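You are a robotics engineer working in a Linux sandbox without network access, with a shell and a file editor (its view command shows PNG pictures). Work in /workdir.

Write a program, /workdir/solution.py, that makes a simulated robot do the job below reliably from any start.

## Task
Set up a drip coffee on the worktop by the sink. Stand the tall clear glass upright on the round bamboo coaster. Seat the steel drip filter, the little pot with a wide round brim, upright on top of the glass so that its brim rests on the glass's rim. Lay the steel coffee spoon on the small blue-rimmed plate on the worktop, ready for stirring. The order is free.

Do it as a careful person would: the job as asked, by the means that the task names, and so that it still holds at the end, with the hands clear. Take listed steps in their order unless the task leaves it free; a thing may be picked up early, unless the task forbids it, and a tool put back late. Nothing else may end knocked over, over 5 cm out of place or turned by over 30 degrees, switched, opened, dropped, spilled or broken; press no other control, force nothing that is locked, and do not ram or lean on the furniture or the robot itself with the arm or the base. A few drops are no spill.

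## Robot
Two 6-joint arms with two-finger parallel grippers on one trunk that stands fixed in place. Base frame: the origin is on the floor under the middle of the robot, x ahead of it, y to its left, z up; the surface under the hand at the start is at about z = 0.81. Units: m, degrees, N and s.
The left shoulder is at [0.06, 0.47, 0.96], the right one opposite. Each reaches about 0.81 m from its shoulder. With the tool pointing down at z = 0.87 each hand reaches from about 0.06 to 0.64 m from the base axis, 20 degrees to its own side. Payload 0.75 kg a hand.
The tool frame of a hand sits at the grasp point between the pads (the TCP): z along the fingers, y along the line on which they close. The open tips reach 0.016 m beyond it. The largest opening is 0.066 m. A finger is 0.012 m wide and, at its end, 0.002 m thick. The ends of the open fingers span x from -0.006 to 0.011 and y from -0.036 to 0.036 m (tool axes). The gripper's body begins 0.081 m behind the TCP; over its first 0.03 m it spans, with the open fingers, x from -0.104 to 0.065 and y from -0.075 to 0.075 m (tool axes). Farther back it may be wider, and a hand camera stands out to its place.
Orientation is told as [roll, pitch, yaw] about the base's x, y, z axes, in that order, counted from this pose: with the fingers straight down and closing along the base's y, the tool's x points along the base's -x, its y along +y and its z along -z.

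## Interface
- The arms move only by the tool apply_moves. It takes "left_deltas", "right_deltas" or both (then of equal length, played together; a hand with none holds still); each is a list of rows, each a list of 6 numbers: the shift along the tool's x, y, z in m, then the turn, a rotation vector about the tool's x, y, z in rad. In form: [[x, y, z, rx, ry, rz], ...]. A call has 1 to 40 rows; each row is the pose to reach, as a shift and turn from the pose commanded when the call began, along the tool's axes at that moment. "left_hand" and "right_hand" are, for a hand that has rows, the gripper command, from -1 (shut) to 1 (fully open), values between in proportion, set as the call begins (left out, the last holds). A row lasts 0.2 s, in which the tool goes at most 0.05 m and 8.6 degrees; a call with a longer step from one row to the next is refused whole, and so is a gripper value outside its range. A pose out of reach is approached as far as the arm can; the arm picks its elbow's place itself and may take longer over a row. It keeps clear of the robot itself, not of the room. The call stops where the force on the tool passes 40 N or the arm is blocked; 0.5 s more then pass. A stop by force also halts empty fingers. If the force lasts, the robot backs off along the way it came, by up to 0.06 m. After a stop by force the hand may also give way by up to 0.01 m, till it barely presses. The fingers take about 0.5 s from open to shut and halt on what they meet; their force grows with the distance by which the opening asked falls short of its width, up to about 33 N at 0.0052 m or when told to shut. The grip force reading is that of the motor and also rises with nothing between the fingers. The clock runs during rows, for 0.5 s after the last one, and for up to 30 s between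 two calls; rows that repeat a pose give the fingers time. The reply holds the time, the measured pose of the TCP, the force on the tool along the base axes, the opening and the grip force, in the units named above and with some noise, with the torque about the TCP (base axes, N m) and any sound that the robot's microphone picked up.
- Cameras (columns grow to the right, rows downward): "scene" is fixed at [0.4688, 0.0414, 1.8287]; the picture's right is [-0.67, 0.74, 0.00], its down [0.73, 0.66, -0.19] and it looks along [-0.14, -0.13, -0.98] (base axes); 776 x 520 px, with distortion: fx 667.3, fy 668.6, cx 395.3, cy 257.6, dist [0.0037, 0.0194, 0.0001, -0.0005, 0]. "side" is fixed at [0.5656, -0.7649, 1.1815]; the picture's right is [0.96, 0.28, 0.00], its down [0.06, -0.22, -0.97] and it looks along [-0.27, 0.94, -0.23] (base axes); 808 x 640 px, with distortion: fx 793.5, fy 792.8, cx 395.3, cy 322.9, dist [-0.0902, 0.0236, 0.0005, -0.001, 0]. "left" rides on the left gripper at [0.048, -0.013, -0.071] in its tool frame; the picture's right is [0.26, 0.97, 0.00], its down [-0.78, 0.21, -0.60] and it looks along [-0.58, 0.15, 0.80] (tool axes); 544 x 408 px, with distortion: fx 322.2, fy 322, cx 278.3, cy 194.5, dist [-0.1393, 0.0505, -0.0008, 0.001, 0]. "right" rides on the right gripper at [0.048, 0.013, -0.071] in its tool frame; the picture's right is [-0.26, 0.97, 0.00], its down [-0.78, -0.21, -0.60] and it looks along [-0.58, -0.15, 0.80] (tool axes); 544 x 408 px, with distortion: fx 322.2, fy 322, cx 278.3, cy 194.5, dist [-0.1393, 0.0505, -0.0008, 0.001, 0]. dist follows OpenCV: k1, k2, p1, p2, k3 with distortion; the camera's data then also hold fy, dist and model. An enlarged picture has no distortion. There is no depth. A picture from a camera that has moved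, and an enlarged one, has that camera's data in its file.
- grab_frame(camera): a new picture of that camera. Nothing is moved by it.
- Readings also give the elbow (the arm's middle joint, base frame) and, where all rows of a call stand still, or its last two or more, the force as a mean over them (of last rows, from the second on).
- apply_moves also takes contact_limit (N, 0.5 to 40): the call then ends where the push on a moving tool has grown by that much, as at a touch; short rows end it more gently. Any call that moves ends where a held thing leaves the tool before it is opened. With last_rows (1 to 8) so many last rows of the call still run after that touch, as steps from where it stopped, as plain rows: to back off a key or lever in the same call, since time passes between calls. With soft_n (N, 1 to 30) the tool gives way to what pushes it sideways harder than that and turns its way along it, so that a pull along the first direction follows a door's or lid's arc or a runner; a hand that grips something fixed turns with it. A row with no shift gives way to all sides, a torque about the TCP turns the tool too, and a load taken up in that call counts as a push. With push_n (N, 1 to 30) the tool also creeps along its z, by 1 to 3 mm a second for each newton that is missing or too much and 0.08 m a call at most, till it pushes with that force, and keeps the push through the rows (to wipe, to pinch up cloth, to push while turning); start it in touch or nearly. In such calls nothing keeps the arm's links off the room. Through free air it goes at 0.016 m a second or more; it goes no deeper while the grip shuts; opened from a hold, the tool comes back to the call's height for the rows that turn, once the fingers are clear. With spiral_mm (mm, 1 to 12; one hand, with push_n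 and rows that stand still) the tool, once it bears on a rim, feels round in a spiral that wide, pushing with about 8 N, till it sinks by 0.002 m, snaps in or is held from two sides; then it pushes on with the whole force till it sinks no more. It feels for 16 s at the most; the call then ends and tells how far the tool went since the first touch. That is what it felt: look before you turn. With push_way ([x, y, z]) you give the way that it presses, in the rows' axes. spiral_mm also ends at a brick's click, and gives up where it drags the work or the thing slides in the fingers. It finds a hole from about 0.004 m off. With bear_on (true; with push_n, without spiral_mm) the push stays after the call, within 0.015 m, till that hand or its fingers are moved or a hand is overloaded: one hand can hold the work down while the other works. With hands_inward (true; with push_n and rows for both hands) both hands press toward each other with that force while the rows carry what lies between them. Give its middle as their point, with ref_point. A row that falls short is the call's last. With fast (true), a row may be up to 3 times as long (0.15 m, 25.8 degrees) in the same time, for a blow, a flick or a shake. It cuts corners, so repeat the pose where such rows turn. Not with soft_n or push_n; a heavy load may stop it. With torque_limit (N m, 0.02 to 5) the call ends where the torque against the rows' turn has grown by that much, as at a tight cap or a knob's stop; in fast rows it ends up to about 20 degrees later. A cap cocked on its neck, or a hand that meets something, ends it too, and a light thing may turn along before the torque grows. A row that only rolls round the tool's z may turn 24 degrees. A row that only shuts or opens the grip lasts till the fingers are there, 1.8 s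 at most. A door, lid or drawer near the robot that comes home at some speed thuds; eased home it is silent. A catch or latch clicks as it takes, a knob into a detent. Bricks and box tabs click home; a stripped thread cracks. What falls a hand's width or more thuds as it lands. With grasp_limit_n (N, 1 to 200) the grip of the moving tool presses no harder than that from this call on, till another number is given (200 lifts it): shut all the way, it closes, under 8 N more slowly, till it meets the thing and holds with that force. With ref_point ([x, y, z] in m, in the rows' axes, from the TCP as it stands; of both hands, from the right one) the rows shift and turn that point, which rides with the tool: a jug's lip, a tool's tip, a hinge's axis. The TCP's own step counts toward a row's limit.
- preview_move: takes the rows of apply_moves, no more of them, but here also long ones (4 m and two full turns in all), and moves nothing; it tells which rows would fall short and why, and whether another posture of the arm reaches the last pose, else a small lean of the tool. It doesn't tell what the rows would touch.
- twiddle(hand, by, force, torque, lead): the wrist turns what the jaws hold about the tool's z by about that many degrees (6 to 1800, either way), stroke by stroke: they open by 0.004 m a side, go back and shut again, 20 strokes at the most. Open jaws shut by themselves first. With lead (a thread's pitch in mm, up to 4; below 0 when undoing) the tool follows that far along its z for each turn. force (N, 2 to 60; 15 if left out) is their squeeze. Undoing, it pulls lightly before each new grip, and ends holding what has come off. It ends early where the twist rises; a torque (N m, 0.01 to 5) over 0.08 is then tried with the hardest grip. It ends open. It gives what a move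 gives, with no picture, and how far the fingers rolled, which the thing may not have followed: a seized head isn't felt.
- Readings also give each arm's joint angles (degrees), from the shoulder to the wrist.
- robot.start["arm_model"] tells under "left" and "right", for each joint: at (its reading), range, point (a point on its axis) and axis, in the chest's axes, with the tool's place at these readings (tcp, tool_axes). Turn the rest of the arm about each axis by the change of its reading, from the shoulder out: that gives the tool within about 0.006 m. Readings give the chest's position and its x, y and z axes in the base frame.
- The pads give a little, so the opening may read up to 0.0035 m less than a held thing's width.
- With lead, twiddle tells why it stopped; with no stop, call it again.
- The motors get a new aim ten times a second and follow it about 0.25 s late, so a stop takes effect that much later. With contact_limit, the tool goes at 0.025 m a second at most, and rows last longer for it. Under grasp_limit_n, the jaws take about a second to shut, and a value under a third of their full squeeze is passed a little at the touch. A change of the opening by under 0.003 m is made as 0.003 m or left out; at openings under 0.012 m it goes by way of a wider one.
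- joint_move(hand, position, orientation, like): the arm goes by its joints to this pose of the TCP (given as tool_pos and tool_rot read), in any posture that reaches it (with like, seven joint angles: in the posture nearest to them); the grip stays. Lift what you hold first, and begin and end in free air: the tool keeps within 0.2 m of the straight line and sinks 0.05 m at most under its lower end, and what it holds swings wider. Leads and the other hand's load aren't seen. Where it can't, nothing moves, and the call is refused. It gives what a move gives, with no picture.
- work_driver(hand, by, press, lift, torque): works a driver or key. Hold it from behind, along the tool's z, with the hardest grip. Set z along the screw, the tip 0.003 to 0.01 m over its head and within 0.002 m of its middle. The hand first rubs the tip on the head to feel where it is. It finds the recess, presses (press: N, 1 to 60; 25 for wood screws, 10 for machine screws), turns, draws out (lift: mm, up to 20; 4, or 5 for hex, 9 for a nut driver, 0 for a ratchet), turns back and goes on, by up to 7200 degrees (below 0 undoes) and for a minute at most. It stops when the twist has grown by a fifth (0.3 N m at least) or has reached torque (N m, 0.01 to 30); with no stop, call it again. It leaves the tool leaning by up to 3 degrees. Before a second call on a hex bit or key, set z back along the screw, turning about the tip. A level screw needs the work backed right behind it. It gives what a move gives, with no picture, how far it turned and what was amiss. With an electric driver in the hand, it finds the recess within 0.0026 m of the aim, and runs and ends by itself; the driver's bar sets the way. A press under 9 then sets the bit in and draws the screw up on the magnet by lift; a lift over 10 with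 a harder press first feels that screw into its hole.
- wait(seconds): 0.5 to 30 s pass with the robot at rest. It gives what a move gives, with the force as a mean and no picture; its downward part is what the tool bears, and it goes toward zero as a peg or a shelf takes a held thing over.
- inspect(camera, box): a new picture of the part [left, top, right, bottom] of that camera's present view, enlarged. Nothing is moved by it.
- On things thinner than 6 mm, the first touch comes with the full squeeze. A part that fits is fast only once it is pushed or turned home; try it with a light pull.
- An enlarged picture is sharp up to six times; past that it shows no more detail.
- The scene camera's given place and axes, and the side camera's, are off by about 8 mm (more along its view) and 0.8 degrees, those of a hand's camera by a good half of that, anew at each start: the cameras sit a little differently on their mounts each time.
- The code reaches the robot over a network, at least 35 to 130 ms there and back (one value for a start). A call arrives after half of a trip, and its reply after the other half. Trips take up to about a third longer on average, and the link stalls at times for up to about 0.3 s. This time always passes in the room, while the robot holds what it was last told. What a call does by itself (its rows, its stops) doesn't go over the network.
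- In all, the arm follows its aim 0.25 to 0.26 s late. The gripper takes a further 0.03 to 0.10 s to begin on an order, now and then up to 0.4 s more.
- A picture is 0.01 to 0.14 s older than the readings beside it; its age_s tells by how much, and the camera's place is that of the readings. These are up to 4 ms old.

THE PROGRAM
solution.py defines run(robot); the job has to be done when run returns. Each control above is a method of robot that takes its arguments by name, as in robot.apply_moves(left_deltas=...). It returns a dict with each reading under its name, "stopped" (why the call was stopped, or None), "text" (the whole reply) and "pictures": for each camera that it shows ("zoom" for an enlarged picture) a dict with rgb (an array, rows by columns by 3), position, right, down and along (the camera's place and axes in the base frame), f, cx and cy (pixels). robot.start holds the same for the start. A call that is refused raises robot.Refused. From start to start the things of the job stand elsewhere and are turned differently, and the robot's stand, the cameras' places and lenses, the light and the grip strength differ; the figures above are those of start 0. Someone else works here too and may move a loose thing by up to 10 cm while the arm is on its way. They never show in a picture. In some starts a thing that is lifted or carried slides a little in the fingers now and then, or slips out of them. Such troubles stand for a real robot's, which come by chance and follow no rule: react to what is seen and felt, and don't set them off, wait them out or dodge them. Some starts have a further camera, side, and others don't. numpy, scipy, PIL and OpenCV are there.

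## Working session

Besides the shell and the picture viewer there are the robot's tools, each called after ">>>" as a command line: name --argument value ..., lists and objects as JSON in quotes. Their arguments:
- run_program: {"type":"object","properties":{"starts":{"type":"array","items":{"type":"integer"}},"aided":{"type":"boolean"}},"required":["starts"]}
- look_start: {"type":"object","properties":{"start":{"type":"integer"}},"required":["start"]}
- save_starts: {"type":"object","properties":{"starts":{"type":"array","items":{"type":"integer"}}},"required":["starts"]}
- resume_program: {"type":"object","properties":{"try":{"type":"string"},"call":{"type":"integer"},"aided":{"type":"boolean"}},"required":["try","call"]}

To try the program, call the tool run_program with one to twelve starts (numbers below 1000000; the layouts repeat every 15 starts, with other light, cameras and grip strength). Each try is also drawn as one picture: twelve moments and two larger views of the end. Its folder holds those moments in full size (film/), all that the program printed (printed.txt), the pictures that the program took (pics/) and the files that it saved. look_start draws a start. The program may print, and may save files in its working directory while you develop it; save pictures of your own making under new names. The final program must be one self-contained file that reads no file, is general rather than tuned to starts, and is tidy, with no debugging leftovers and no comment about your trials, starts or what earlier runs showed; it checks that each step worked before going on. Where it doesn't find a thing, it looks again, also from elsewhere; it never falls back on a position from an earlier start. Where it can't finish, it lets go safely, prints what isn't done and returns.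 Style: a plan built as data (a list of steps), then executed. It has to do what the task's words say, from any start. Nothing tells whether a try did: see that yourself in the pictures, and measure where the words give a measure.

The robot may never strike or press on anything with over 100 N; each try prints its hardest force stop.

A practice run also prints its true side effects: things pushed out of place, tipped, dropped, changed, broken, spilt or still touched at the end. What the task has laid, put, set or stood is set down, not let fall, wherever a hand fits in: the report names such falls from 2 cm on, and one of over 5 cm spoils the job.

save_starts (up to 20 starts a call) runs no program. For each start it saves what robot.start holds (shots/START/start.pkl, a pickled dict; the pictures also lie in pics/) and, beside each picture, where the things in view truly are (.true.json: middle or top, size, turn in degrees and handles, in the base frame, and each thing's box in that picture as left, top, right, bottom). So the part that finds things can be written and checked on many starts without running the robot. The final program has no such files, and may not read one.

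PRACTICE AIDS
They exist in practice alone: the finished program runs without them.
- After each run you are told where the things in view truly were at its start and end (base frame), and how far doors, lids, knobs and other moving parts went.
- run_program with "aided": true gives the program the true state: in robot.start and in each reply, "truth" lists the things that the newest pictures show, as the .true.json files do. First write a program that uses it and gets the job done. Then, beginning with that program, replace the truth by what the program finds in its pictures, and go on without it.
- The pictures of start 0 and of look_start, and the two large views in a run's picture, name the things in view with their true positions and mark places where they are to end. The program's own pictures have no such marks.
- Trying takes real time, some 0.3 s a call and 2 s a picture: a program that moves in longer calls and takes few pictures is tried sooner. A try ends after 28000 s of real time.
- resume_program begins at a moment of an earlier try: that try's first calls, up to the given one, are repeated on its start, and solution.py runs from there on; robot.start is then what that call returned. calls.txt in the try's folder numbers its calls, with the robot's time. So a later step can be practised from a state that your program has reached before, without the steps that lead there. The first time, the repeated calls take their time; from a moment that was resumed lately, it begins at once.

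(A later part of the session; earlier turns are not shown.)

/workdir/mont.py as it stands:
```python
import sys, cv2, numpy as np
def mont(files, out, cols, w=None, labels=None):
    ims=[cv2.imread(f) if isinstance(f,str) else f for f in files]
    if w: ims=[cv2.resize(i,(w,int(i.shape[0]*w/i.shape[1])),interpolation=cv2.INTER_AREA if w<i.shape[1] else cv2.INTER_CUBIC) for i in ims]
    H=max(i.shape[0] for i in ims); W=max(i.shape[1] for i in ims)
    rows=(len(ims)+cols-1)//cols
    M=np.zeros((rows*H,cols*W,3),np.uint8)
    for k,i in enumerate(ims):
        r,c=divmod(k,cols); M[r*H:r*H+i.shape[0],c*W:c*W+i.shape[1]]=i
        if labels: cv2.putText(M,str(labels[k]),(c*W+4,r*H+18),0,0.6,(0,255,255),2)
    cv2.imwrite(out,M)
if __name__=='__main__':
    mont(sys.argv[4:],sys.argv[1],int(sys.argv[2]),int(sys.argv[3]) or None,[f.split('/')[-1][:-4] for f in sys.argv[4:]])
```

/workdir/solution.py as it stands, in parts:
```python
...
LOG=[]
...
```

```bash
cd /workdir; ls runs/* runs/002_start0/pics; cut -c1-900 runs/002_start0/printed.txt | grep -v "^{'name" | head -70; cat runs/002_start0/calls.txt | cut -c1-150 | head -8
```

```text
runs/002_start0:
calls.txt
film
film.png
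log.pkl
pics
printed.txt
solution.py

runs/002_start0/pics:
000_left.json
000_left.png
000_right.json
000_right.png
000_scene.json
000_scene.png
000_side.json
000_side.png
001_zoom.json
001_zoom.png
002_zoom.json
002_zoom.png
003_zoom.json
003_zoom.png
004_zoom.json
004_zoom.png
007_right.json
007_right.png
010_right.json
010_right.png
012_right.json
012_right.png
014_right.json
014_right.png
016_right.json
016_right.png
019_right.json
019_right.png
021_right.json
021_right.png
023_right.json
023_right.png
025_right.json
025_right.png
026_zoom.json
026_zoom.png
['Refused', 'start'] /workdir/runs/002_start0
5.78 times; it has an f, cx and cy of its own
{'position': array([ 0.5656, -0.7649,  1.1815]), 'right': array([0.9602, 0.2793, 0.    ]), 'down': array([ 0.063 , -0.2165, -0.9742]), 'along': array([-0.2721,  0.9355, -0.2255]), 'f': 4589.8, 'cx': 608.8, 'cy': -330.7, 'age_s': 0.074} (641, 808, 3) ['stopped', 'text', '5.78 times; it has an f, cx and cy of its own', 'truth', 'pictures']
go left [0.3  0.35 1.08] err [ 4.2 -1.  -1.8] [-0.3  0.5  0.2] None [11.6, -6.3, 5.3] 2.5 []
clock: 2.5
left_tool_pos: [0.3042, 0.349, 1.0782]
left_tool_rot: [-0.3, 0.5, 0.2]
left_ft_force: [11.6, -6.3, 5.3]
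left_moment: [-0.04, -0.31, 0.03]
left_opening: 0.0659
left_finger_force: 0.0
left_joint angles: [26.0, -16.1, 0.0, 103.6, 0.5, 92.9, 26.2]
left_elbow: [0.037, 0.481, 1.265]
right_tool_pos: [0.3029, -0.1835, 1.0734]
right_tool_rot: [-0.4, 0.3, 0.1]
right_ft_force: [-1.7, -3.4, -3.0]
right_moment: [0.27, -0.09, 0.02]
right_opening: 0.0659
right_finger_force: 0.0
right_joint angles: [49.7, 3.6, 0.0, 83.1, 0.0, 93.9, 49.6]
right_elbow: [0.11, -0.4098, 1.2558]
left joints allow a turn about the tool's z of: [200.0, -150.0]
chest position: [-0.0, -0.0002, 0.96]
chest axes: [[1.0, 0.0, 0.0], [0.0, 1.0, 0.0], [0.0, 0.0, 1.0]]
go right [ 0.4  -0.2   1.05] err [-4.  -0.9  1.2] [ 0.1  0.  -0.3] None [-14.5, -11.5, -7.9] 4.0 []
go right [ 0.45 -0.2   1.  ] err [-0.3  0.1 -0.2] [-0.2  0.5 -0. ] None [-17.2, -11.3, -5.2] 5.4 []
go right [ 0.45 -0.2   1.  ] err [ 1.4  0.5 -0.4] [-0.1  0.1  0.4] None [-10.6, -7.6, -2.9] 6.2 []
go right [ 0.5  -0.22  0.99] err [  1.6   2.7 -14.1] [-0.7  1.2 -0.4] None [20.2, 12.3, 3.0] 7.5 []
go right [ 0.55 -0.21  0.97] err [-2.6 -1.9 18.4] [ 0.8 -1.3  0.3] None [-6.8, -2.0, 1.6] 8.5 []
go right [ 0.4  -0.1   1.05] err [ 23.4 -15.9  -7.8] [ 4.  -5.2 -1.8] None [-3.6, -5.7, 0.1] 10.7 []
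go right [ 0.3 -0.1  1. ] err [ -1.8   1.5 -13.4] [-1.9  1.2  0.1] None [11.6, 18.2, 3.5] 12.3 []
go right [ 0.3  -0.1   0.92] err [-1.5  2.2 14.7] [ 1.4 -1.   0.1] None [1.9, 5.3, 5.8] 13.3 []
go right [ 0.28 -0.15  0.97] err [ 2.2  0.3 -9.8] [-1.4  0.8 -0. ] None [7.4, 13.8, 1.0] 14.9 []
taken
{'position': array([ 0.2298, -0.202 ,  1.0053]), 'right': array([-0.6561,  0.7478,  0.1011]), 'down': array([0.4396, 0.2698, 0.8567]), 'along': array([ 0.6134,  0.6066, -0.5057]), 'f': 290.9, 'cx': 279.2, 'cy': 194.6, 'age_s': 0.023} (410, 544, 3)
{'stopped': None, 'text': 'right hand would fall short: row 1 (row 1: the arm is stretched; short by 0.252 m and 0.0 degrees; no clear posture reaches the last pose from here)', 'right hand would fall short': 'row 1 (row 1: the arm is stretched; short by 0.252 m and 0.0 degrees; no clear posture reaches the last pose from here)', 'truth': [{'name': 'tall glass', 'centre': [0.57, -0.18, 0.868], 'size': [0.074, 0.075, 0.115], 'yaw': 31.0, 'tilt': 0, 'foot_top_z': [0.81, 0.925]}, {'name': 'bamboo coaster', 'centre': [0.308, -0.092, 0.813], 'size': [0.094, 0.094, 0.006], 'yaw': 112.0, 'tilt': 0, 'foot_top_z': [0.81, 0.816]}, {'name': 'drip coffee filter', 'centre': [0.293, 0.041, 0.843], 'size': [0.092, 0.092, 0.066], 'yaw': -162.0, 'tilt': 0, 'foot_top_z': [0.81, 0.876]}, {'name': 'coffee spoon', 'centre': [0.419, 0.2, 0.815], 'size': [0.15, 0.022, 0.01], 'yaw': 148.0, 'tilt': 0, 'foot_top_
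1 0.1 s inspect
2 0.2 s inspect
3 0.3 s inspect
4 0.4 s inspect
5 2.5 s apply_moves
6 4.0 s apply_moves
7 4.1 s grab_frame
8 5.4 s apply_moves
```

```bash
cd /workdir; P=runs/002_start0/pics; python3 mont.py v/a.png 2 800 $P/001_zoom.png $P/002_zoom.png $P/003_zoom.png $P/004_zoom.png; python3 mont.py v/b.png 4 0 $P/007_right.png $P/010_right.png $P/014_right.png $P/016_right.png $P/019_right.png $P/021_right.png $P/023_right.png $P/026_zoom.png; sed -n 5,30p runs/002_start0/calls.txt | tr '\n' ';'
```

```text
5 2.5 s apply_moves;6 4.0 s apply_moves;7 4.1 s grab_frame;8 5.4 s apply_moves;9 5.5 s grab_frame;10 6.2 s apply_moves;11 6.3 s grab_frame;12 7.5 s apply_moves;13 7.5 s grab_frame;14 8.5 s apply_moves;15 8.6 s grab_frame;16 10.7 s apply_moves;17 10.7 s grab_frame;18 12.3 s apply_moves;19 12.4 s grab_frame;20 13.3 s apply_moves;21 13.4 s grab_frame;22 14.9 s apply_moves;23 15.0 s grab_frame;24 15.0 s inspect;25 15.1 s preview_move;
```

View /workdir/v/a.png

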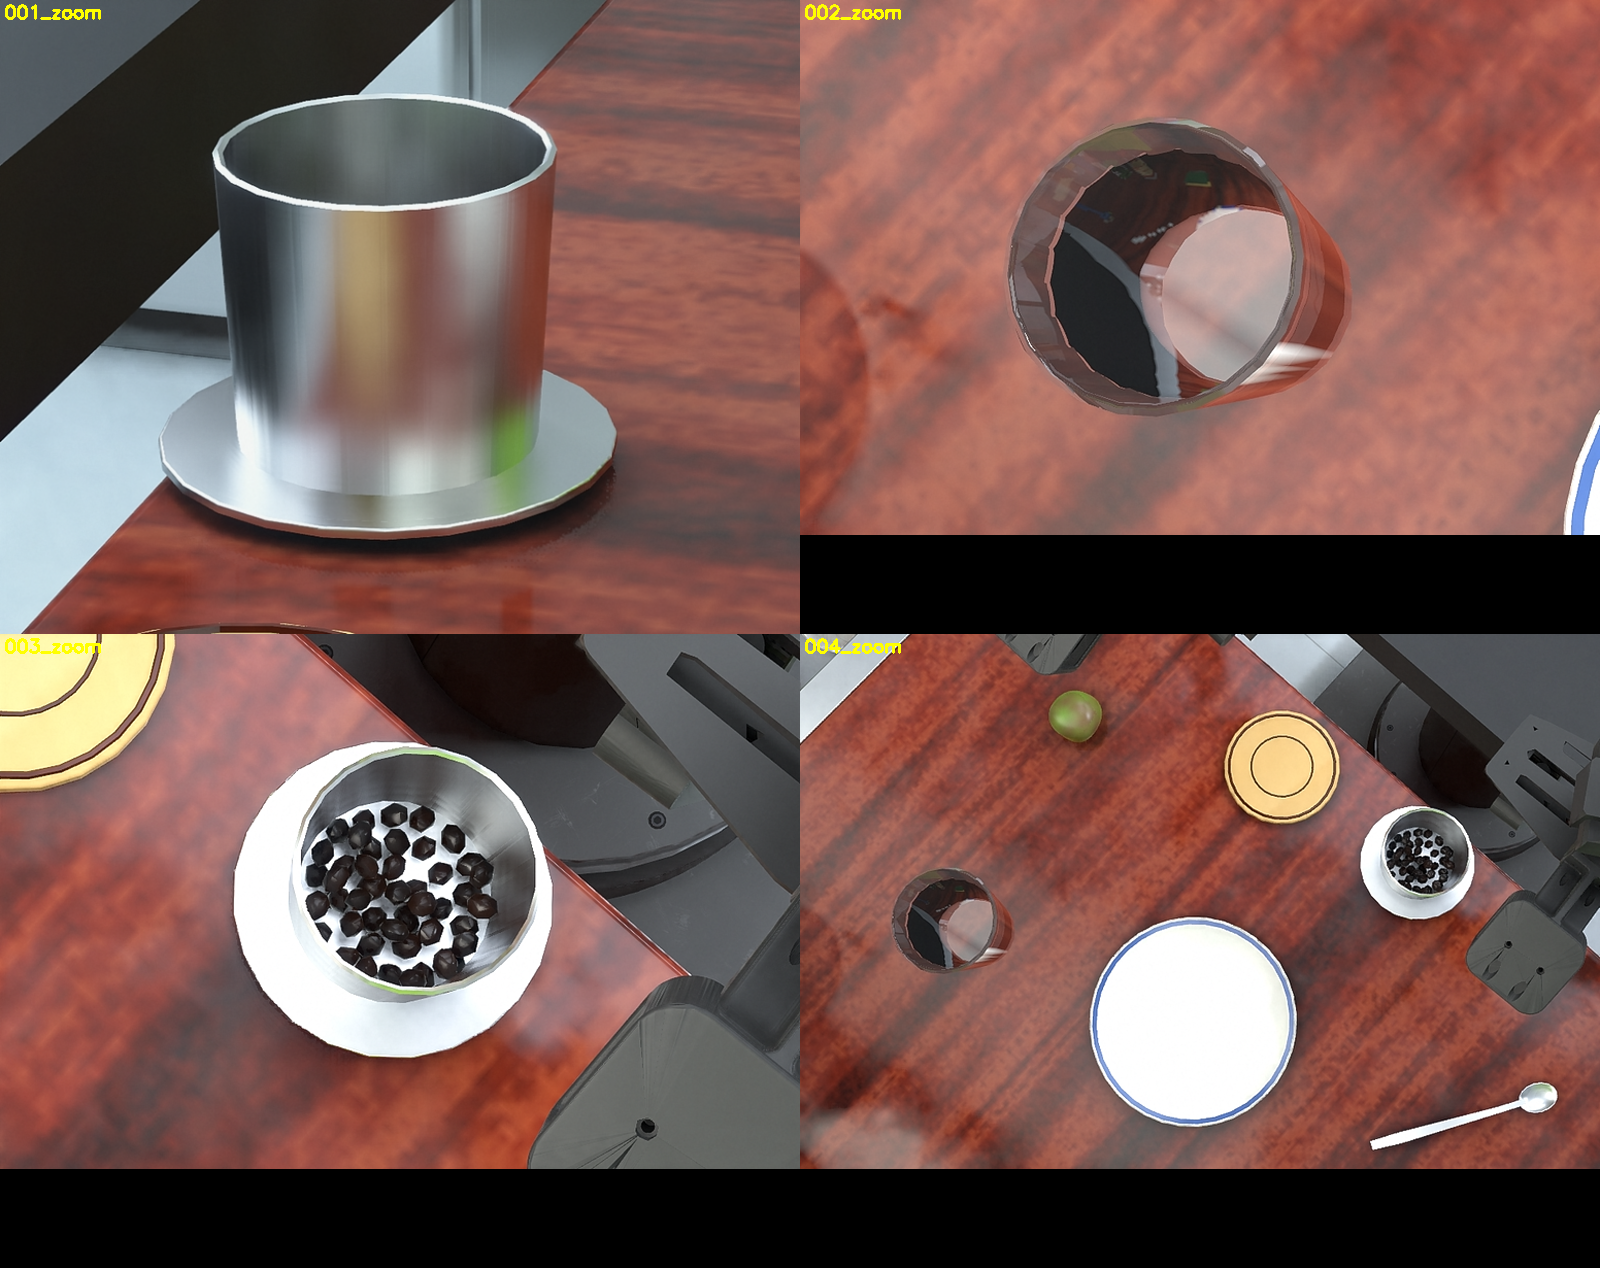

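View /workdir/v/b.png

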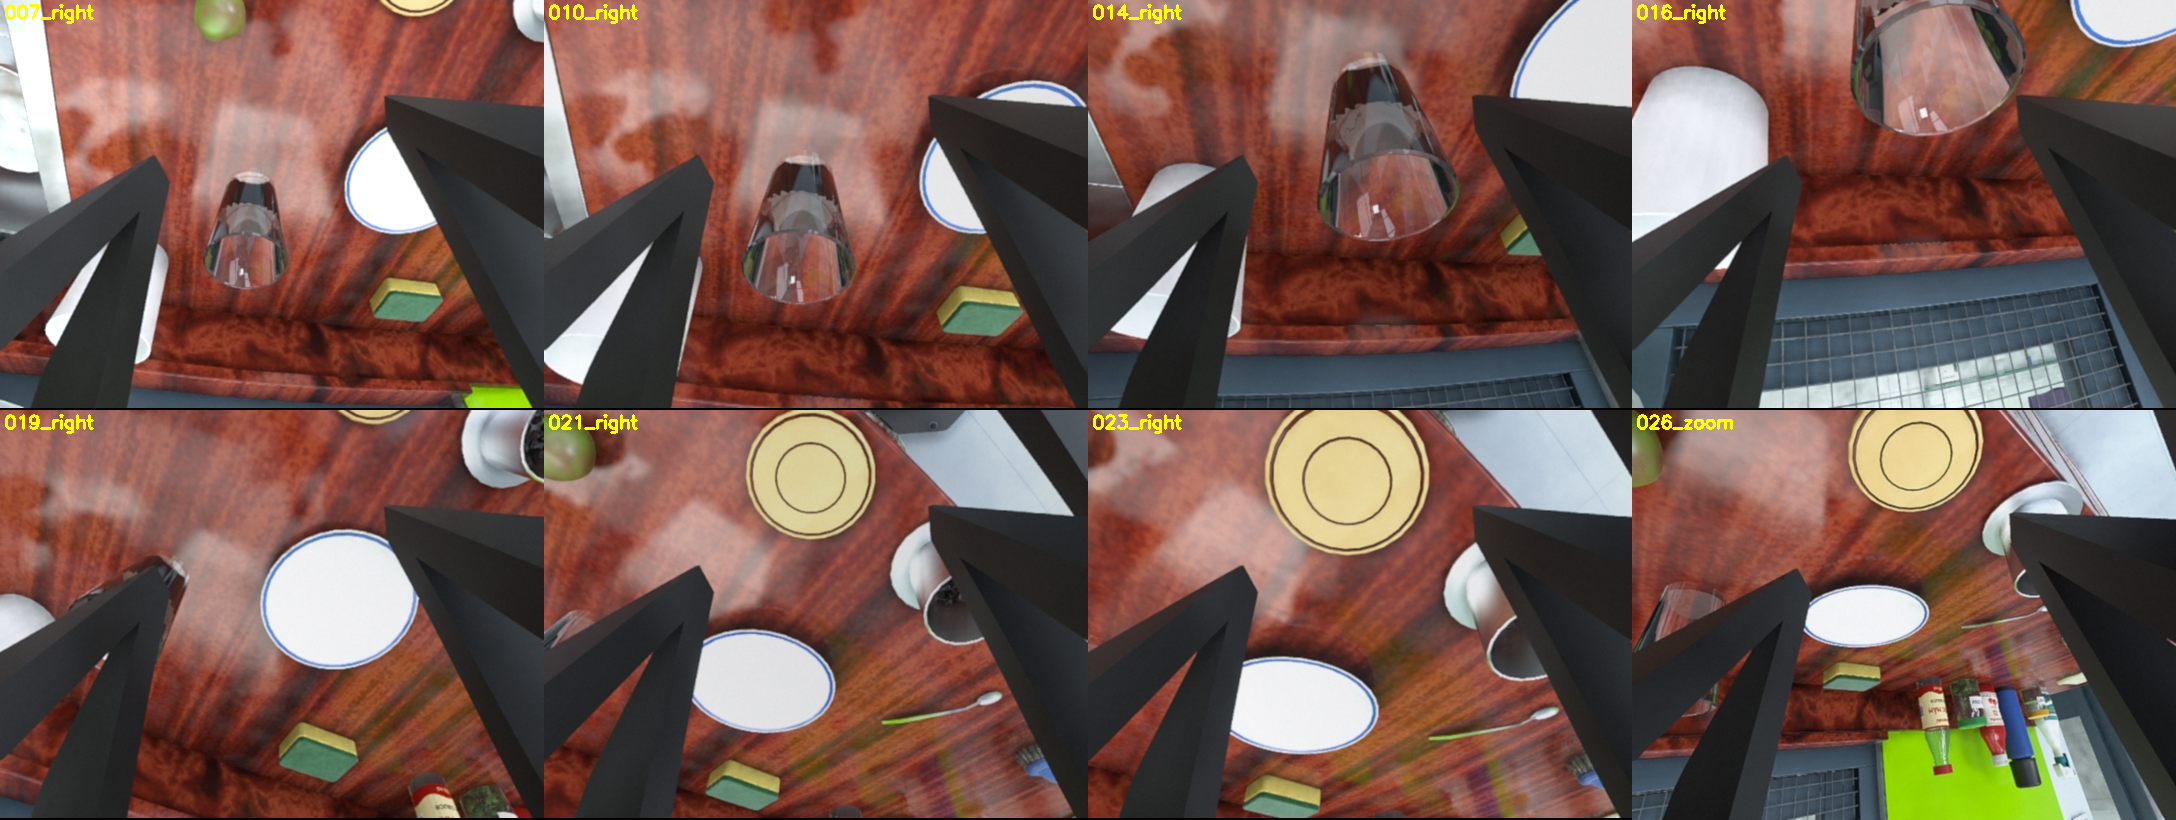

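```bash
mkdir -p /workdir/dev; cd /workdir/dev; cp ../mont.py .; cat > lib0.py <<'EOF'
import numpy as np, cv2, pickle
from scipy.spatial.transform import Rotation as Rot
from scipy.optimize import least_squares
TZ=0.81
R0=np.diag([-1.,1,-1])
def pose(r,h): return np.array(r[h+'_tool_pos']), Rot.from_euler('xyz',r[h+'_tool_rot'],degrees=True).as_matrix()@R0
class Cam:
    def __init__(s,pic):
        s.rgb=pic['rgb']; s.pos=np.array(pic['position'],float)
        u,_,v=np.linalg.svd(np.array([pic['right'],pic['down'],pic['along']],float).T); s.R=u@v
        s.f=np.array([pic['f'],pic.get('fy',pic['f'])]); s.c=np.array([pic['cx'],pic['cy']]); s.d=np.array(pic.get('dist',np.zeros(5)),float)
    def moved(s,pos,R):
        import copy; c=copy.copy(s); c.pos=pos; c.R=R; return c
    def project(s,P):
        q=(np.asarray(P)-s.pos)@s.R; z=np.maximum(q[...,2],1e-4); x=np.clip(q[...,0]/z,-2,2); y=np.clip(q[...,1]/z,-2,2)
        k1,k2,p1,p2,k3=s.d; r2=x*x+y*y; g=1+r2*(k1+r2*(k2+r2*k3))
        return np.stack([x*g+2*p1*x*y+p2*(r2+2*x*x),y*g+p1*(r2+2*y*y)+2*p2*x*y],-1)*s.f+s.c
    def ray(s,uv):
        K=np.array([[s.f[0],0,s.c[0]],[0,s.f[1],s.c[1]],[0,0,1]])
        n=cv2.undistortPoints(np.asarray(uv,float).reshape(-1,1,2),K,s.d).reshape(-1,2)
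        return np.c_[n,np.ones(len(n))]@s.R.T
    def onplane(s,uv,z):
        d=s.ray(uv); return s.pos+d*((z-s.pos[2])/d[:,2])[:,None]
X0,X1,Y0,Y1=0.22,0.78,-0.45,0.55
def grid(res,z=TZ):
    x=np.arange(X0,X1,res); y=np.arange(Y0,Y1,res); X,Y=np.meshgrid(x,y,indexing='ij'); return np.stack([X,Y,np.full_like(X,z)],-1)
def rectify(cam,res=0.001,z=TZ,img=None):
    uv=cam.project(grid(res,z)).astype(np.float32); img=cam.rgb if img is None else img
    h,w=img.shape[:2]; ok=(uv[...,0]>=1)&(uv[...,0]<w-2)&(uv[...,1]>=1)&(uv[...,1]<h-2)
    out=cv2.remap(img,uv[...,0],uv[...,1],cv2.INTER_LINEAR); out[~ok]=0
    return out,ok
EOF
python3 - <<'EOF'
from lib0 import *
L=pickle.load(open('../runs/002_start0/log.pkl','rb'))
from mont import mont
ims=[]
for i,k in [(0,'scene'),(4,'zoom'),(7,'right'),(13,'right'),(19,'right'),(21,'right')]:
    o,ok=rectify(Cam(L[i][2]['pictures'][k])); ims.append(o[:,50:750,::-1].copy())
mont(ims,'../v/a.png',3)
EOF
```

```text
(no output)
```

View /workdir/v/a.png

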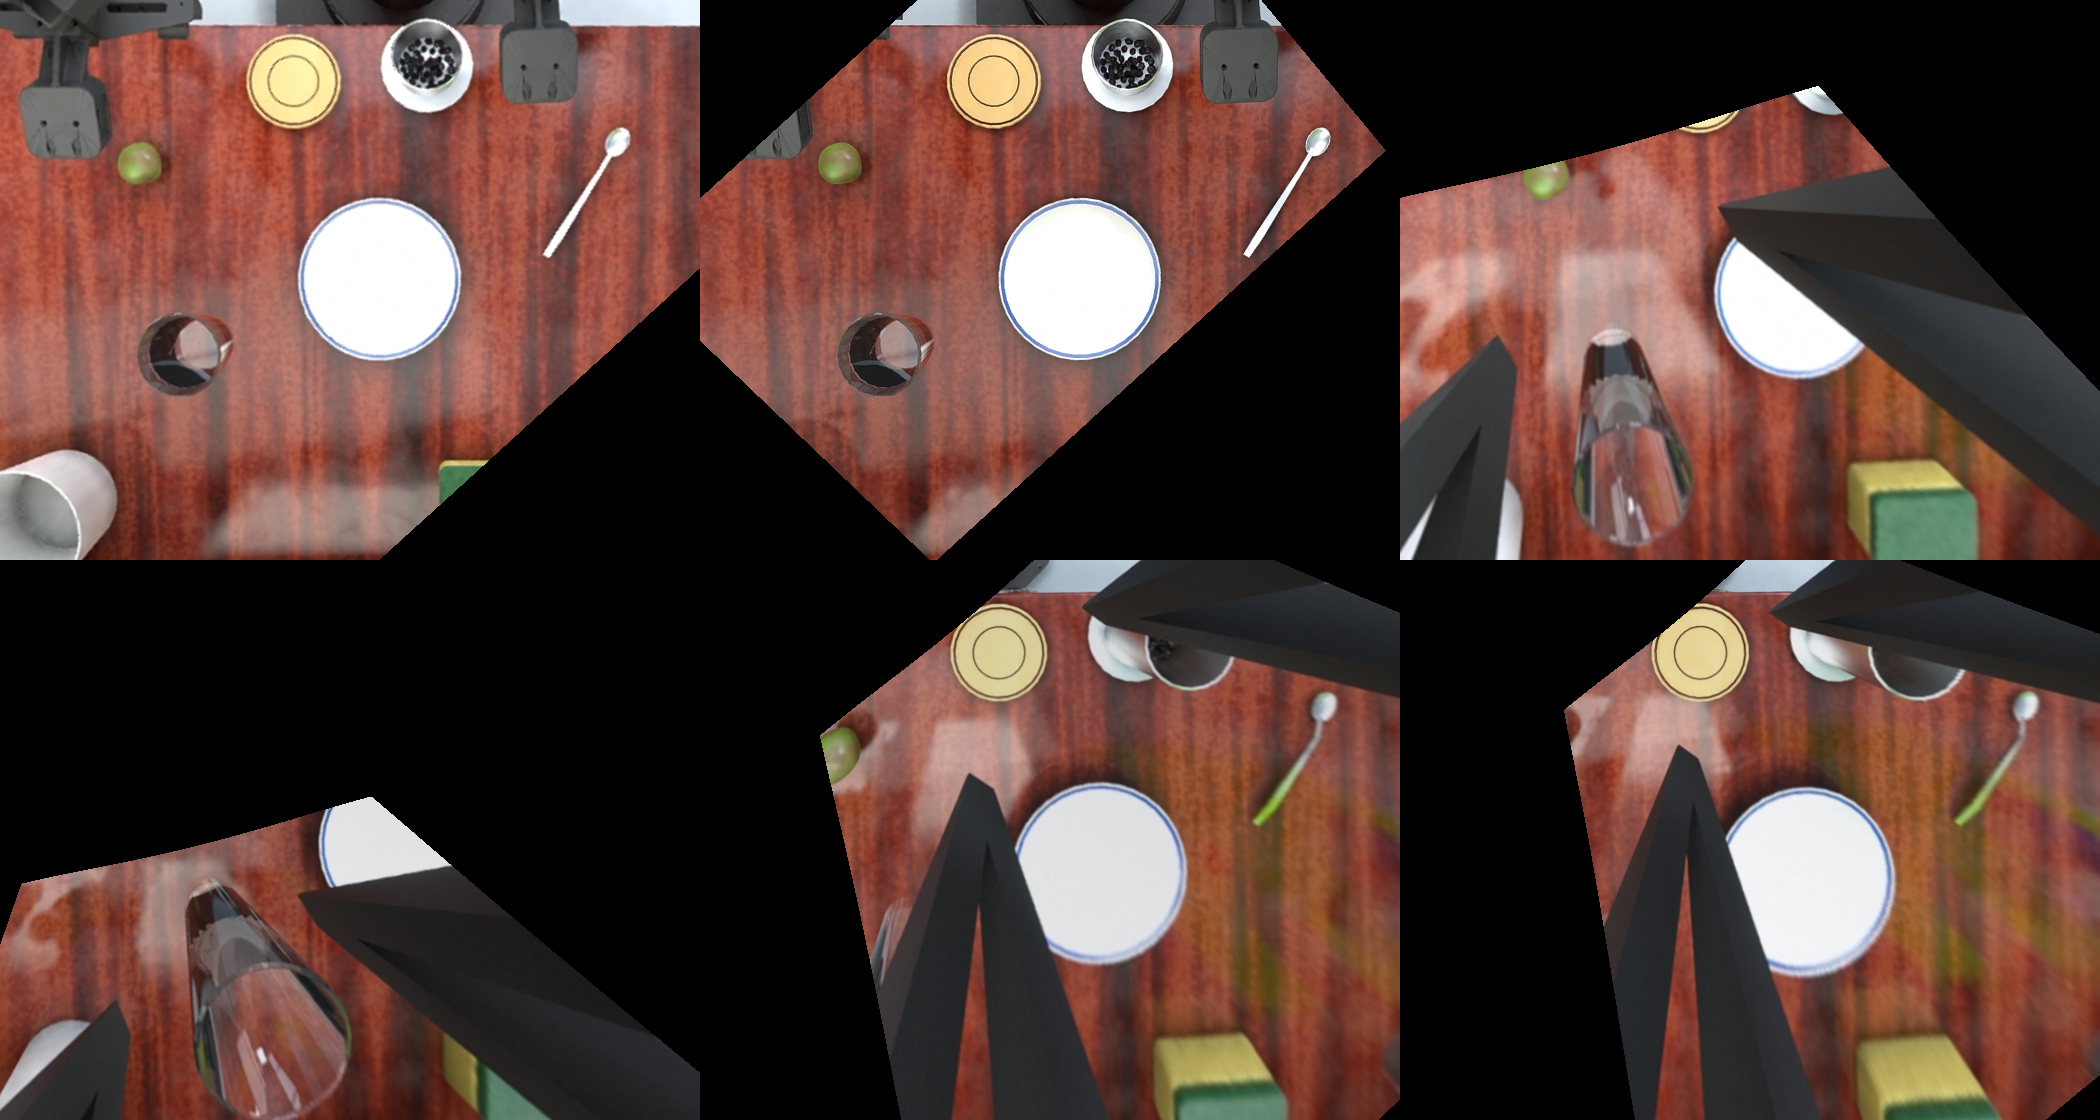

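```bash
cd /workdir/dev; cat > loc0.py <<'EOF'
from lib0 import *
import time
RES=0.001
def woodmask(rgb):
    f=cv2.GaussianBlur(rgb.astype(np.float32),(0,0),1.0); r,g,b=f[...,0],f[...,1],f[...,2]
    return (r>1.15*g)&(r>1.2*b)&(r>45)&(g-b<0.6*(r-b)+4)
def grain(cam,s1=0.8,s2=3.0,ch=(0.5,0.4,0.1)):
    img,ok=rectify(cam,RES); m=(woodmask(img)&ok).astype(np.uint8)
    m=cv2.erode(m,np.ones((5,5),np.uint8)).astype(np.float32)
    v=img.astype(np.float32)@np.array(ch,np.float32)
    bl=lambda a,sx,sy: cv2.GaussianBlur(a*m,(0,0),sigmaX=sx,sigmaY=sy)/(cv2.GaussianBlur(m,(0,0),sigmaX=sx,sigmaY=sy)+1e-4)
    a=bl(v,s1,s1); d=a-bl(v,s2,s2); d=d-0.8*bl(d,0.3,5)
    d=np.clip(d/np.sqrt(bl(d*d,6,6)+0.05),-2,2)*m
    return d,m
def matches(ref,refm,d,m,search,half=16,step=16):
    out=[]
    H,W=d.shape
    for i in range(half,H-half,step):
        for j in range(half,W-half,step):
            if m[i-half:i+half,j-half:j+half].mean()<0.7: continue
            i0,i1,j0,j1=max(0,i-half-search),min(H,i+half+search),max(0,j-half-search),min(W,j+half+search)
            if refm[i0:i1,j0:j1].mean()<0.2: continue
            t=d[i-half:i+half,j-half:j+half]
            c=cv2.matchTemplate(ref[i0:i1,j0:j1],t,cv2.TM_CCORR)/(t*t).sum()
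            _,v,_,(b,a)=cv2.minMaxLoc(c)
            if not(0<a<c.shape[0]-1 and 0<b<c.shape[1]-1): continue
            sub=lambda p,q,r:(p-r)/(2*(p-2*q+r)-1e-9)
            out.append((i,j,i0+a+half+sub(*c[a-1:a+2,b]),j0+b+half+sub(*c[a,b-1:b+2]),v))
    return np.array(out)
def topt(ij): return np.c_[X0+(ij[:,0]-0.5)*RES,Y0+(ij[:,1]-0.5)*RES,np.full(len(ij),TZ)]
def localise(cam,ref,refm,verbose=True,**kw):
    c=cam
    for search in(45,8,4):
        d,m=grain(c,**kw); M=matches(ref,refm,d,m,search)
        if len(M)<6: return None
        P=topt(M[:,2:4]); Q=topt(M[:,:2]); n=(Q-c.pos)@c.R; n=n[:,:2]/n[:,2:]
        ok,rv,tv,inl=cv2.solvePnPRansac(P,n,np.eye(3),None,reprojectionError=2.5/322 if search>10 else 1.2/322,iterationsCount=2000,flags=cv2.SOLVEPNP_AP3P)
        if not ok: return None
        inl=inl[:,0]
        def res(x):
            q=(P[inl]-c.pos-x[:3])@(Rot.from_rotvec(x[3:]).as_matrix()@c.R); return ((q[:,:2]/q[:,2:]-n[inl])*322).ravel()
        s=least_squares(res,np.zeros(6),loss='soft_l1',f_scale=0.5); x=s.x
        c=c.moved(c.pos+x[:3],Rot.from_rotvec(x[3:]).as_matrix()@c.R)
        if verbose: print('   ',search,len(M),len(inl),'ncc %.2f'%M[inl,4].mean(),'rms %.2f'%np.std(s.fun),end='')
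    return c
if __name__=='__main__':
    L=pickle.load(open('../runs/002_start0/log.pkl','rb'))
    for src in [(0,'scene'),(4,'zoom')]:
        ref,refm=grain(Cam(L[src[0]][2]['pictures'][src[1]]))
        for i,(n,k,r) in enumerate(L):
            for h in('right','left'):
                if h in r.get('pictures',{}):
                    rr=[x[2] for x in L[:i+1] if 'left_tool_pos' in x[2]][-1]
                    cam=Cam(r['pictures'][h]); t=time.time(); c=localise(cam,ref,refm)
                    if c is None: print(i,'fail'); continue
                    dR=c.R@cam.R.T; p,R=pose(rr,h); tcp=c.pos+dR@(p-cam.pos)
                    print(' |',i,h,'dtcp',np.round((tcp-p)*1000,1),'rot',np.round(np.degrees(Rot.from_matrix(dR).as_rotvec()),1),'%.1fs'%(time.time()-t))
    d,m=grain(Cam(L[7][2]['pictures']['right']))
    cv2.imwrite('../v/a.png',np.hstack([ref[:,50:650],d[:,50:650]])*60+128)
EOF
python3 loc0.py
```

```text
    45 557 503 ncc 0.78 rms 0.24    8 515 491 ncc 0.78 rms 0.23    4 512 504 ncc 0.78 rms 0.25 | 0 right dtcp [ -2.8 -11.7  -3.3] rot [ 1.6  0.4 -0.7] 0.9s
    45 516 438 ncc 0.73 rms 0.26    8 491 434 ncc 0.75 rms 0.19    4 495 478 ncc 0.74 rms 0.22 | 0 left dtcp [-10.2 -12.2   2.7] rot [ 0.3 -1.1  2.2] 0.9s
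    45 451 405 ncc 0.79 rms 0.29    8 426 387 ncc 0.78 rms 0.23    4 432 395 ncc 0.78 rms 0.25 | 7 right dtcp [-3.9 -9.5 -3.8] rot [ 1.5  0.4 -0.7] 0.9s
    45 363 309 ncc 0.77 rms 0.31    8 347 282 ncc 0.76 rms 0.25    4 333 298 ncc 0.76 rms 0.25 | 9 right dtcp [-3.7 -9.5 -4.2] rot [ 1.4  0.3 -0.8] 0.7s
    45 357 252 ncc 0.76 rms 0.25    8 341 302 ncc 0.76 rms 0.25    4 332 237 ncc 0.78 rms 0.21 | 11 right dtcp [-3.3 -9.1 -3.7] rot [ 1.5  0.5 -0.7] 0.7s
    45 220 158 ncc 0.76 rms 0.34    8 213 161 ncc 0.76 rms 0.27    4 199 164 ncc 0.75 rms 0.28 | 13 right dtcp [-2.3 -8.7 -2. ] rot [ 1.5  0.3 -0.6] 0.6s
    45 157 108 ncc 0.77 rms 0.26    8 151 115 ncc 0.77 rms 0.22    4 135 121 ncc 0.76 rms 0.23 | 15 right dtcp [-2.  -8.1 -0.1] rot [ 1.5  0.3 -0.6] 0.5s
    45 457 415 ncc 0.79 rms 0.22    8 429 422 ncc 0.80 rms 0.20    4 431 426 ncc 0.79 rms 0.21 | 17 right dtcp [-4.6 -7.9 -5. ] rot [ 1.2  0.4 -0.5] 0.8s
    45 449 403 ncc 0.78 rms 0.28    8 432 423 ncc 0.78 rms 0.25    4 435 425 ncc 0.77 rms 0.26 | 19 right dtcp [-6.3 -7.3 -3.9] rot [ 1.4  0.8 -0.9] 0.9s
    45 398 340 ncc 0.75 rms 0.34    8 376 364 ncc 0.74 rms 0.28    4 375 330 ncc 0.73 rms 0.23 | 21 right dtcp [-6.  -6.8 -4. ] rot [ 1.4  0.7 -0.9] 0.8s
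    45 433 327 ncc 0.70 rms 0.27    8 399 367 ncc 0.68 rms 0.23    4 388 373 ncc 0.68 rms 0.23 | 23 right dtcp [-4.4 -6.2 -0.5] rot [ 1.5  0.9 -0.7] 0.8s
    45 476 404 ncc 0.77 rms 0.18    8 422 387 ncc 0.76 rms 0.18    4 420 409 ncc 0.76 rms 0.19 | 0 right dtcp [ -2.8 -11.4  -3.8] rot [ 1.6  0.4 -0.7] 0.7s
    45 274 196 ncc 0.68 rms 0.29    8 233 210 ncc 0.69 rms 0.20    4 234 209 ncc 0.68 rms 0.20 | 0 left dtcp [-10.2 -11.8   2.8] rot [ 0.3 -1.1  2.2] 0.5s
    45 385 323 ncc 0.80 rms 0.24    8 333 294 ncc 0.81 rms 0.21    4 335 304 ncc 0.79 rms 0.22 | 7 right dtcp [-3.9 -8.5 -4. ] rot [ 1.3  0.4 -0.8] 0.7s
    45 305 239 ncc 0.78 rms 0.26    8 267 237 ncc 0.76 rms 0.25    4 260 243 ncc 0.77 rms 0.26 | 9 right dtcp [-3.9 -8.9 -4.2] rot [ 1.3  0.3 -0.9] 0.5s
    45 298 234 ncc 0.77 rms 0.29    8 260 234 ncc 0.77 rms 0.25    4 256 225 ncc 0.76 rms 0.23 | 11 right dtcp [-3.5 -8.7 -4.1] rot [ 1.4  0.4 -0.7] 0.5s
    45 175 104 ncc 0.72 rms 0.32    8 159 113 ncc 0.70 rms 0.26    4 139 105 ncc 0.71 rms 0.26 | 13 right dtcp [-2.4 -8.3 -2.2] rot [ 1.5  0.3 -0.6] 0.5s
    45 123 49 ncc 0.70 rms 0.24    8 95 61 ncc 0.65 rms 0.24    4 79 62 ncc 0.65 rms 0.25 | 15 right dtcp [-1.4 -9.  -0.8] rot [ 1.7  0.3 -0.4] 0.4s
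    45 338 295 ncc 0.78 rms 0.19    8 308 285 ncc 0.77 rms 0.17    4 310 290 ncc 0.76 rms 0.18 | 17 right dtcp [-4.3 -7.5 -4.9] rot [ 1.2  0.5 -0.5] 0.7s
    45 271 243 ncc 0.78 rms 0.24    8 262 248 ncc 0.77 rms 0.21    4 256 238 ncc 0.79 rms 0.20 | 19 right dtcp [-6.2 -7.1 -3.7] rot [ 1.4  0.8 -0.9] 0.7s
    45 238 207 ncc 0.76 rms 0.37    8 224 190 ncc 0.75 rms 0.22    4 223 210 ncc 0.76 rms 0.23 | 21 right dtcp [-6.3 -6.8 -3.4] rot [ 1.3  0.8 -0.9] 0.5s
    45 282 208 ncc 0.76 rms 0.24    8 256 231 ncc 0.75 rms 0.21    4 247 230 ncc 0.74 rms 0.20 | 23 right dtcp [-4.5 -5.9 -0.3] rot [ 1.5  0.9 -0.7] 0.5s[ WARN:0@15.481] global loadsave.cpp:1063 imwrite_ Unsupported depth image for selected encoder is fallbacked to CV_8U.
```

```bash
cd /workdir; cat > dev/kin0.py <<'EOF'
import numpy as np, pickle
from scipy.spatial.transform import Rotation as Rot
R0=np.diag([-1.,1,-1])
def Rz(a): c,s=np.cos(a),np.sin(a); return np.array([[c,-s,0],[s,c,0],[0,0,1]])
def Ry(a): c,s=np.cos(a),np.sin(a); return np.array([[c,0,s],[0,1,0],[-s,0,c]])
L1,L2,L3,OFF=0.30594,0.3,0.1998,np.radians(11.31)
def SH(h): return np.array([0.06,0.47 if h=='left' else -0.47,0.96])
def fk(h,q):
    A=Rz(q[0]); w=SH(h)+A@(L1*Ry(q[1]+OFF)[:,2]+L2*Ry(q[1]+q[2])[:,2]); R=A@Ry(q[1]+q[2])@Rz(q[3])@Ry(q[4])@Rz(q[5])
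    return w+L3*R[:,2],R
def ik(h,p,R):
    w=p-L3*R[:,2]-SH(h); r=np.hypot(*w[:2]); D=np.linalg.norm(w)
    c=(D*D-L1*L1-L2*L2)/(2*L1*L2)
    if abs(c)>1: return None
    e=np.arccos(c); a=np.arctan2(r,w[2])-np.arctan2(L2*np.sin(e),L1+L2*np.cos(e))
    q1=np.arctan2(w[1],w[0]); M=(Rz(q1)@Ry(a+e)).T@R
    return np.array([q1,a-OFF,e+OFF,np.arctan2(M[1,2],M[0,2]),np.arccos(M[2,2]),np.arctan2(M[2,1],-M[2,0])])
def pose(r,h): return np.array(r[h+'_tool_pos']), Rot.from_euler('xyz',r[h+'_tool_rot'],degrees=True).as_matrix()@R0
def ori(yaw,tilt): return Rz(np.radians(yaw))@Ry(-np.radians(tilt))@R0
EOF
cat dev/kin0.py > solution.py; cat >> solution.py <<'EOF'
def run(robot):
    rng=np.random.default_rng(1); LOG=[]
    for h,p,y in(('right',[0.42,-0.2,1.08],35),('left',[0.35,0.2,1.08],-45)):
        R=ori(y,15); p=np.array(p)
        r=robot.joint_move(hand=h,position=list(p),orientation=list(Rot.from_matrix(R@R0).as_euler('xyz',degrees=True)))
        q0=ik(h,p,R); q=q0.copy(); LOG.append((h,q.copy(),r))
        seq=[]
        for j in range(1):
            for s in [2,2,.5,.5,.25,.25,.1,.1,-.25,-.25,-.25,-.25,-.25,-.25,-.25,-.25,-.25,-.25,-.25,-.25,-.5,-.5,-2,-2,0,0,1,1,1,1]: seq.append(np.radians(s)*np.array([1,-1,1,1,1,1])*np.array([1,1,1,2,2,2]))
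        for k in range(len(seq)+40):
            if k<len(seq): qn=q+seq[k]
            elif k%2: qn=q0+np.radians(rng.uniform(-1,1,6)*[10,8,8,15,15,25])
            else: qn=q+np.radians(rng.uniform(-1,1,6)*[1.5,1.5,1.5,3,3,3])
            n=int(np.ceil(np.abs(np.degrees(qn-q)).max()/2.5))+1
            pc,Rc=fk(h,q); rows=[]
            for i in range(n):
                pp,RR=fk(h,q+(qn-q)*min(1,(i+1)/max(1,n-1))); rows.append(list(map(float,np.r_[Rc.T@(pp-pc),Rot.from_matrix(Rc.T@RR).as_rotvec()])))
            r=robot.apply_moves(**{h+'_deltas':rows}); q=qn; LOG.append((h,q.copy(),r))
            if r['stopped']: print(r['stopped'])
        robot.joint_move(hand=h,position=[0.3,0.45*np.sign(p[1]),1.1],orientation=[0,0,0])
    pickle.dump(LOG,open('log.pkl','wb'))
EOF
```

```text
(no output)
```

>>> run_program --starts '[0,3]'

```text
start 0: the program ran to its end; ended at 210 s after 144 calls; force stops 0; side effects: none; picture: runs/003_start0/film.png
truly, at the start (base frame, m): tall glass middle [0.57, -0.18, 0.868], turned 31.0 degrees; bamboo coaster middle [0.308, -0.092, 0.813], turned 112.0 degrees; drip coffee filter middle [0.293, 0.041, 0.843], turned -162.0 degrees; coffee spoon middle [0.419, 0.2, 0.815], turned 148.0 degrees; small plate middle [0.505, -0.006, 0.821], turned -4.0 degrees; muddy lime middle [0.391, -0.24, 0.829], turned -90.0 degrees; muddy lime middle [0.341, -0.3, 0.828], turned -90.0 degrees
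truly, at the end (base frame, m): tall glass middle [0.57, -0.18, 0.868], turned 31.0 degrees; bamboo coaster middle [0.308, -0.092, 0.813], turned 112.0 degrees; drip coffee filter middle [0.293, 0.041, 0.843], turned -162.0 degrees; coffee spoon middle [0.419, 0.2, 0.815], turned 148.0 degrees; small plate middle [0.505, -0.006, 0.821], turned -4.0 degrees; dish brush middle [0.4, 0.5, 0.83], turned -90.0 degrees; muddy lime middle [0.341, -0.3, 0.828], turned -90.0 degrees; muddy lime middle [0.391, -0.24, 0.829], turned -90.0 degrees; tomato ketchup bottle flip lid middle [0.73, 0.535, 1.01], turned to -0.0 degrees (shut 0.0, open 150.0); mung bean jar lid middle [0.71, 0.43, 0.915], turned -90.0 degrees; opened fish sauce bottle cap middle [0.72, 0.31, 1.004], turned -90.0 degrees; bag of chayote middle [0.745, -0.42, 1.234], turned -90.0 degrees
truly, parts that move: soap pump slides from 0 (shut) to 14 (open) mm: -0 at the start, -0 to -0 on the way, -0 at the end; top window-side drawer slides from 0 (shut) to 360 (open) mm: -0 at the start, -0 to -0 on the way, -0 at the end; tomato ketchup bottle flip lid turns from 0 (shut) to 150 (open) degrees: -0 at the start, -0 to -0 on the way, -0 at the end

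start 3: the program ran to its end; ended at 217 s after 144 calls; force stops 0; side effects: none; picture: runs/003_start3/film.png
truly, at the start (base frame, m): tall glass middle [0.474, -0.216, 0.868], turned 23.0 degrees; bamboo coaster middle [0.319, -0.107, 0.813], turned -92.0 degrees; drip coffee filter middle [0.341, 0.113, 0.843], turned -83.0 degrees; coffee spoon middle [0.469, 0.217, 0.815], turned -77.0 degrees; small plate middle [0.569, 0.01, 0.821], turned -3.0 degrees; muddy lime middle [0.391, -0.24, 0.829], turned -90.0 degrees; muddy lime middle [0.341, -0.3, 0.828], turned -90.0 degrees
truly, at the end (base frame, m): tall glass middle [0.474, -0.216, 0.868], turned 23.0 degrees; bamboo coaster middle [0.319, -0.107, 0.813], turned -92.0 degrees; drip coffee filter middle [0.341, 0.113, 0.843], turned -83.0 degrees; coffee spoon middle [0.469, 0.217, 0.815], turned -77.0 degrees; small plate middle [0.569, 0.01, 0.821], turned -3.0 degrees; dish brush middle [0.4, 0.5, 0.83], turned -90.0 degrees; muddy lime middle [0.341, -0.3, 0.828], turned -90.0 degrees; muddy lime middle [0.391, -0.24, 0.829], turned -90.0 degrees; tomato ketchup bottle flip lid middle [0.73, 0.535, 1.01], turned to -0.0 degrees (shut 0.0, open 150.0); mung bean jar lid middle [0.71, 0.43, 0.915], turned -90.0 degrees; opened fish sauce bottle cap middle [0.72, 0.31, 1.004], turned -90.0 degrees
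truly, parts that move: top window-side drawer slides from 0 (shut) to 360 (open) mm: -0 at the start, -0 to -0 on the way, -0 at the end; tomato ketchup bottle flip lid turns from 0 (shut) to 150 (open) degrees: -0 at the start, -0 to -0 on the way, -0 at the end
```

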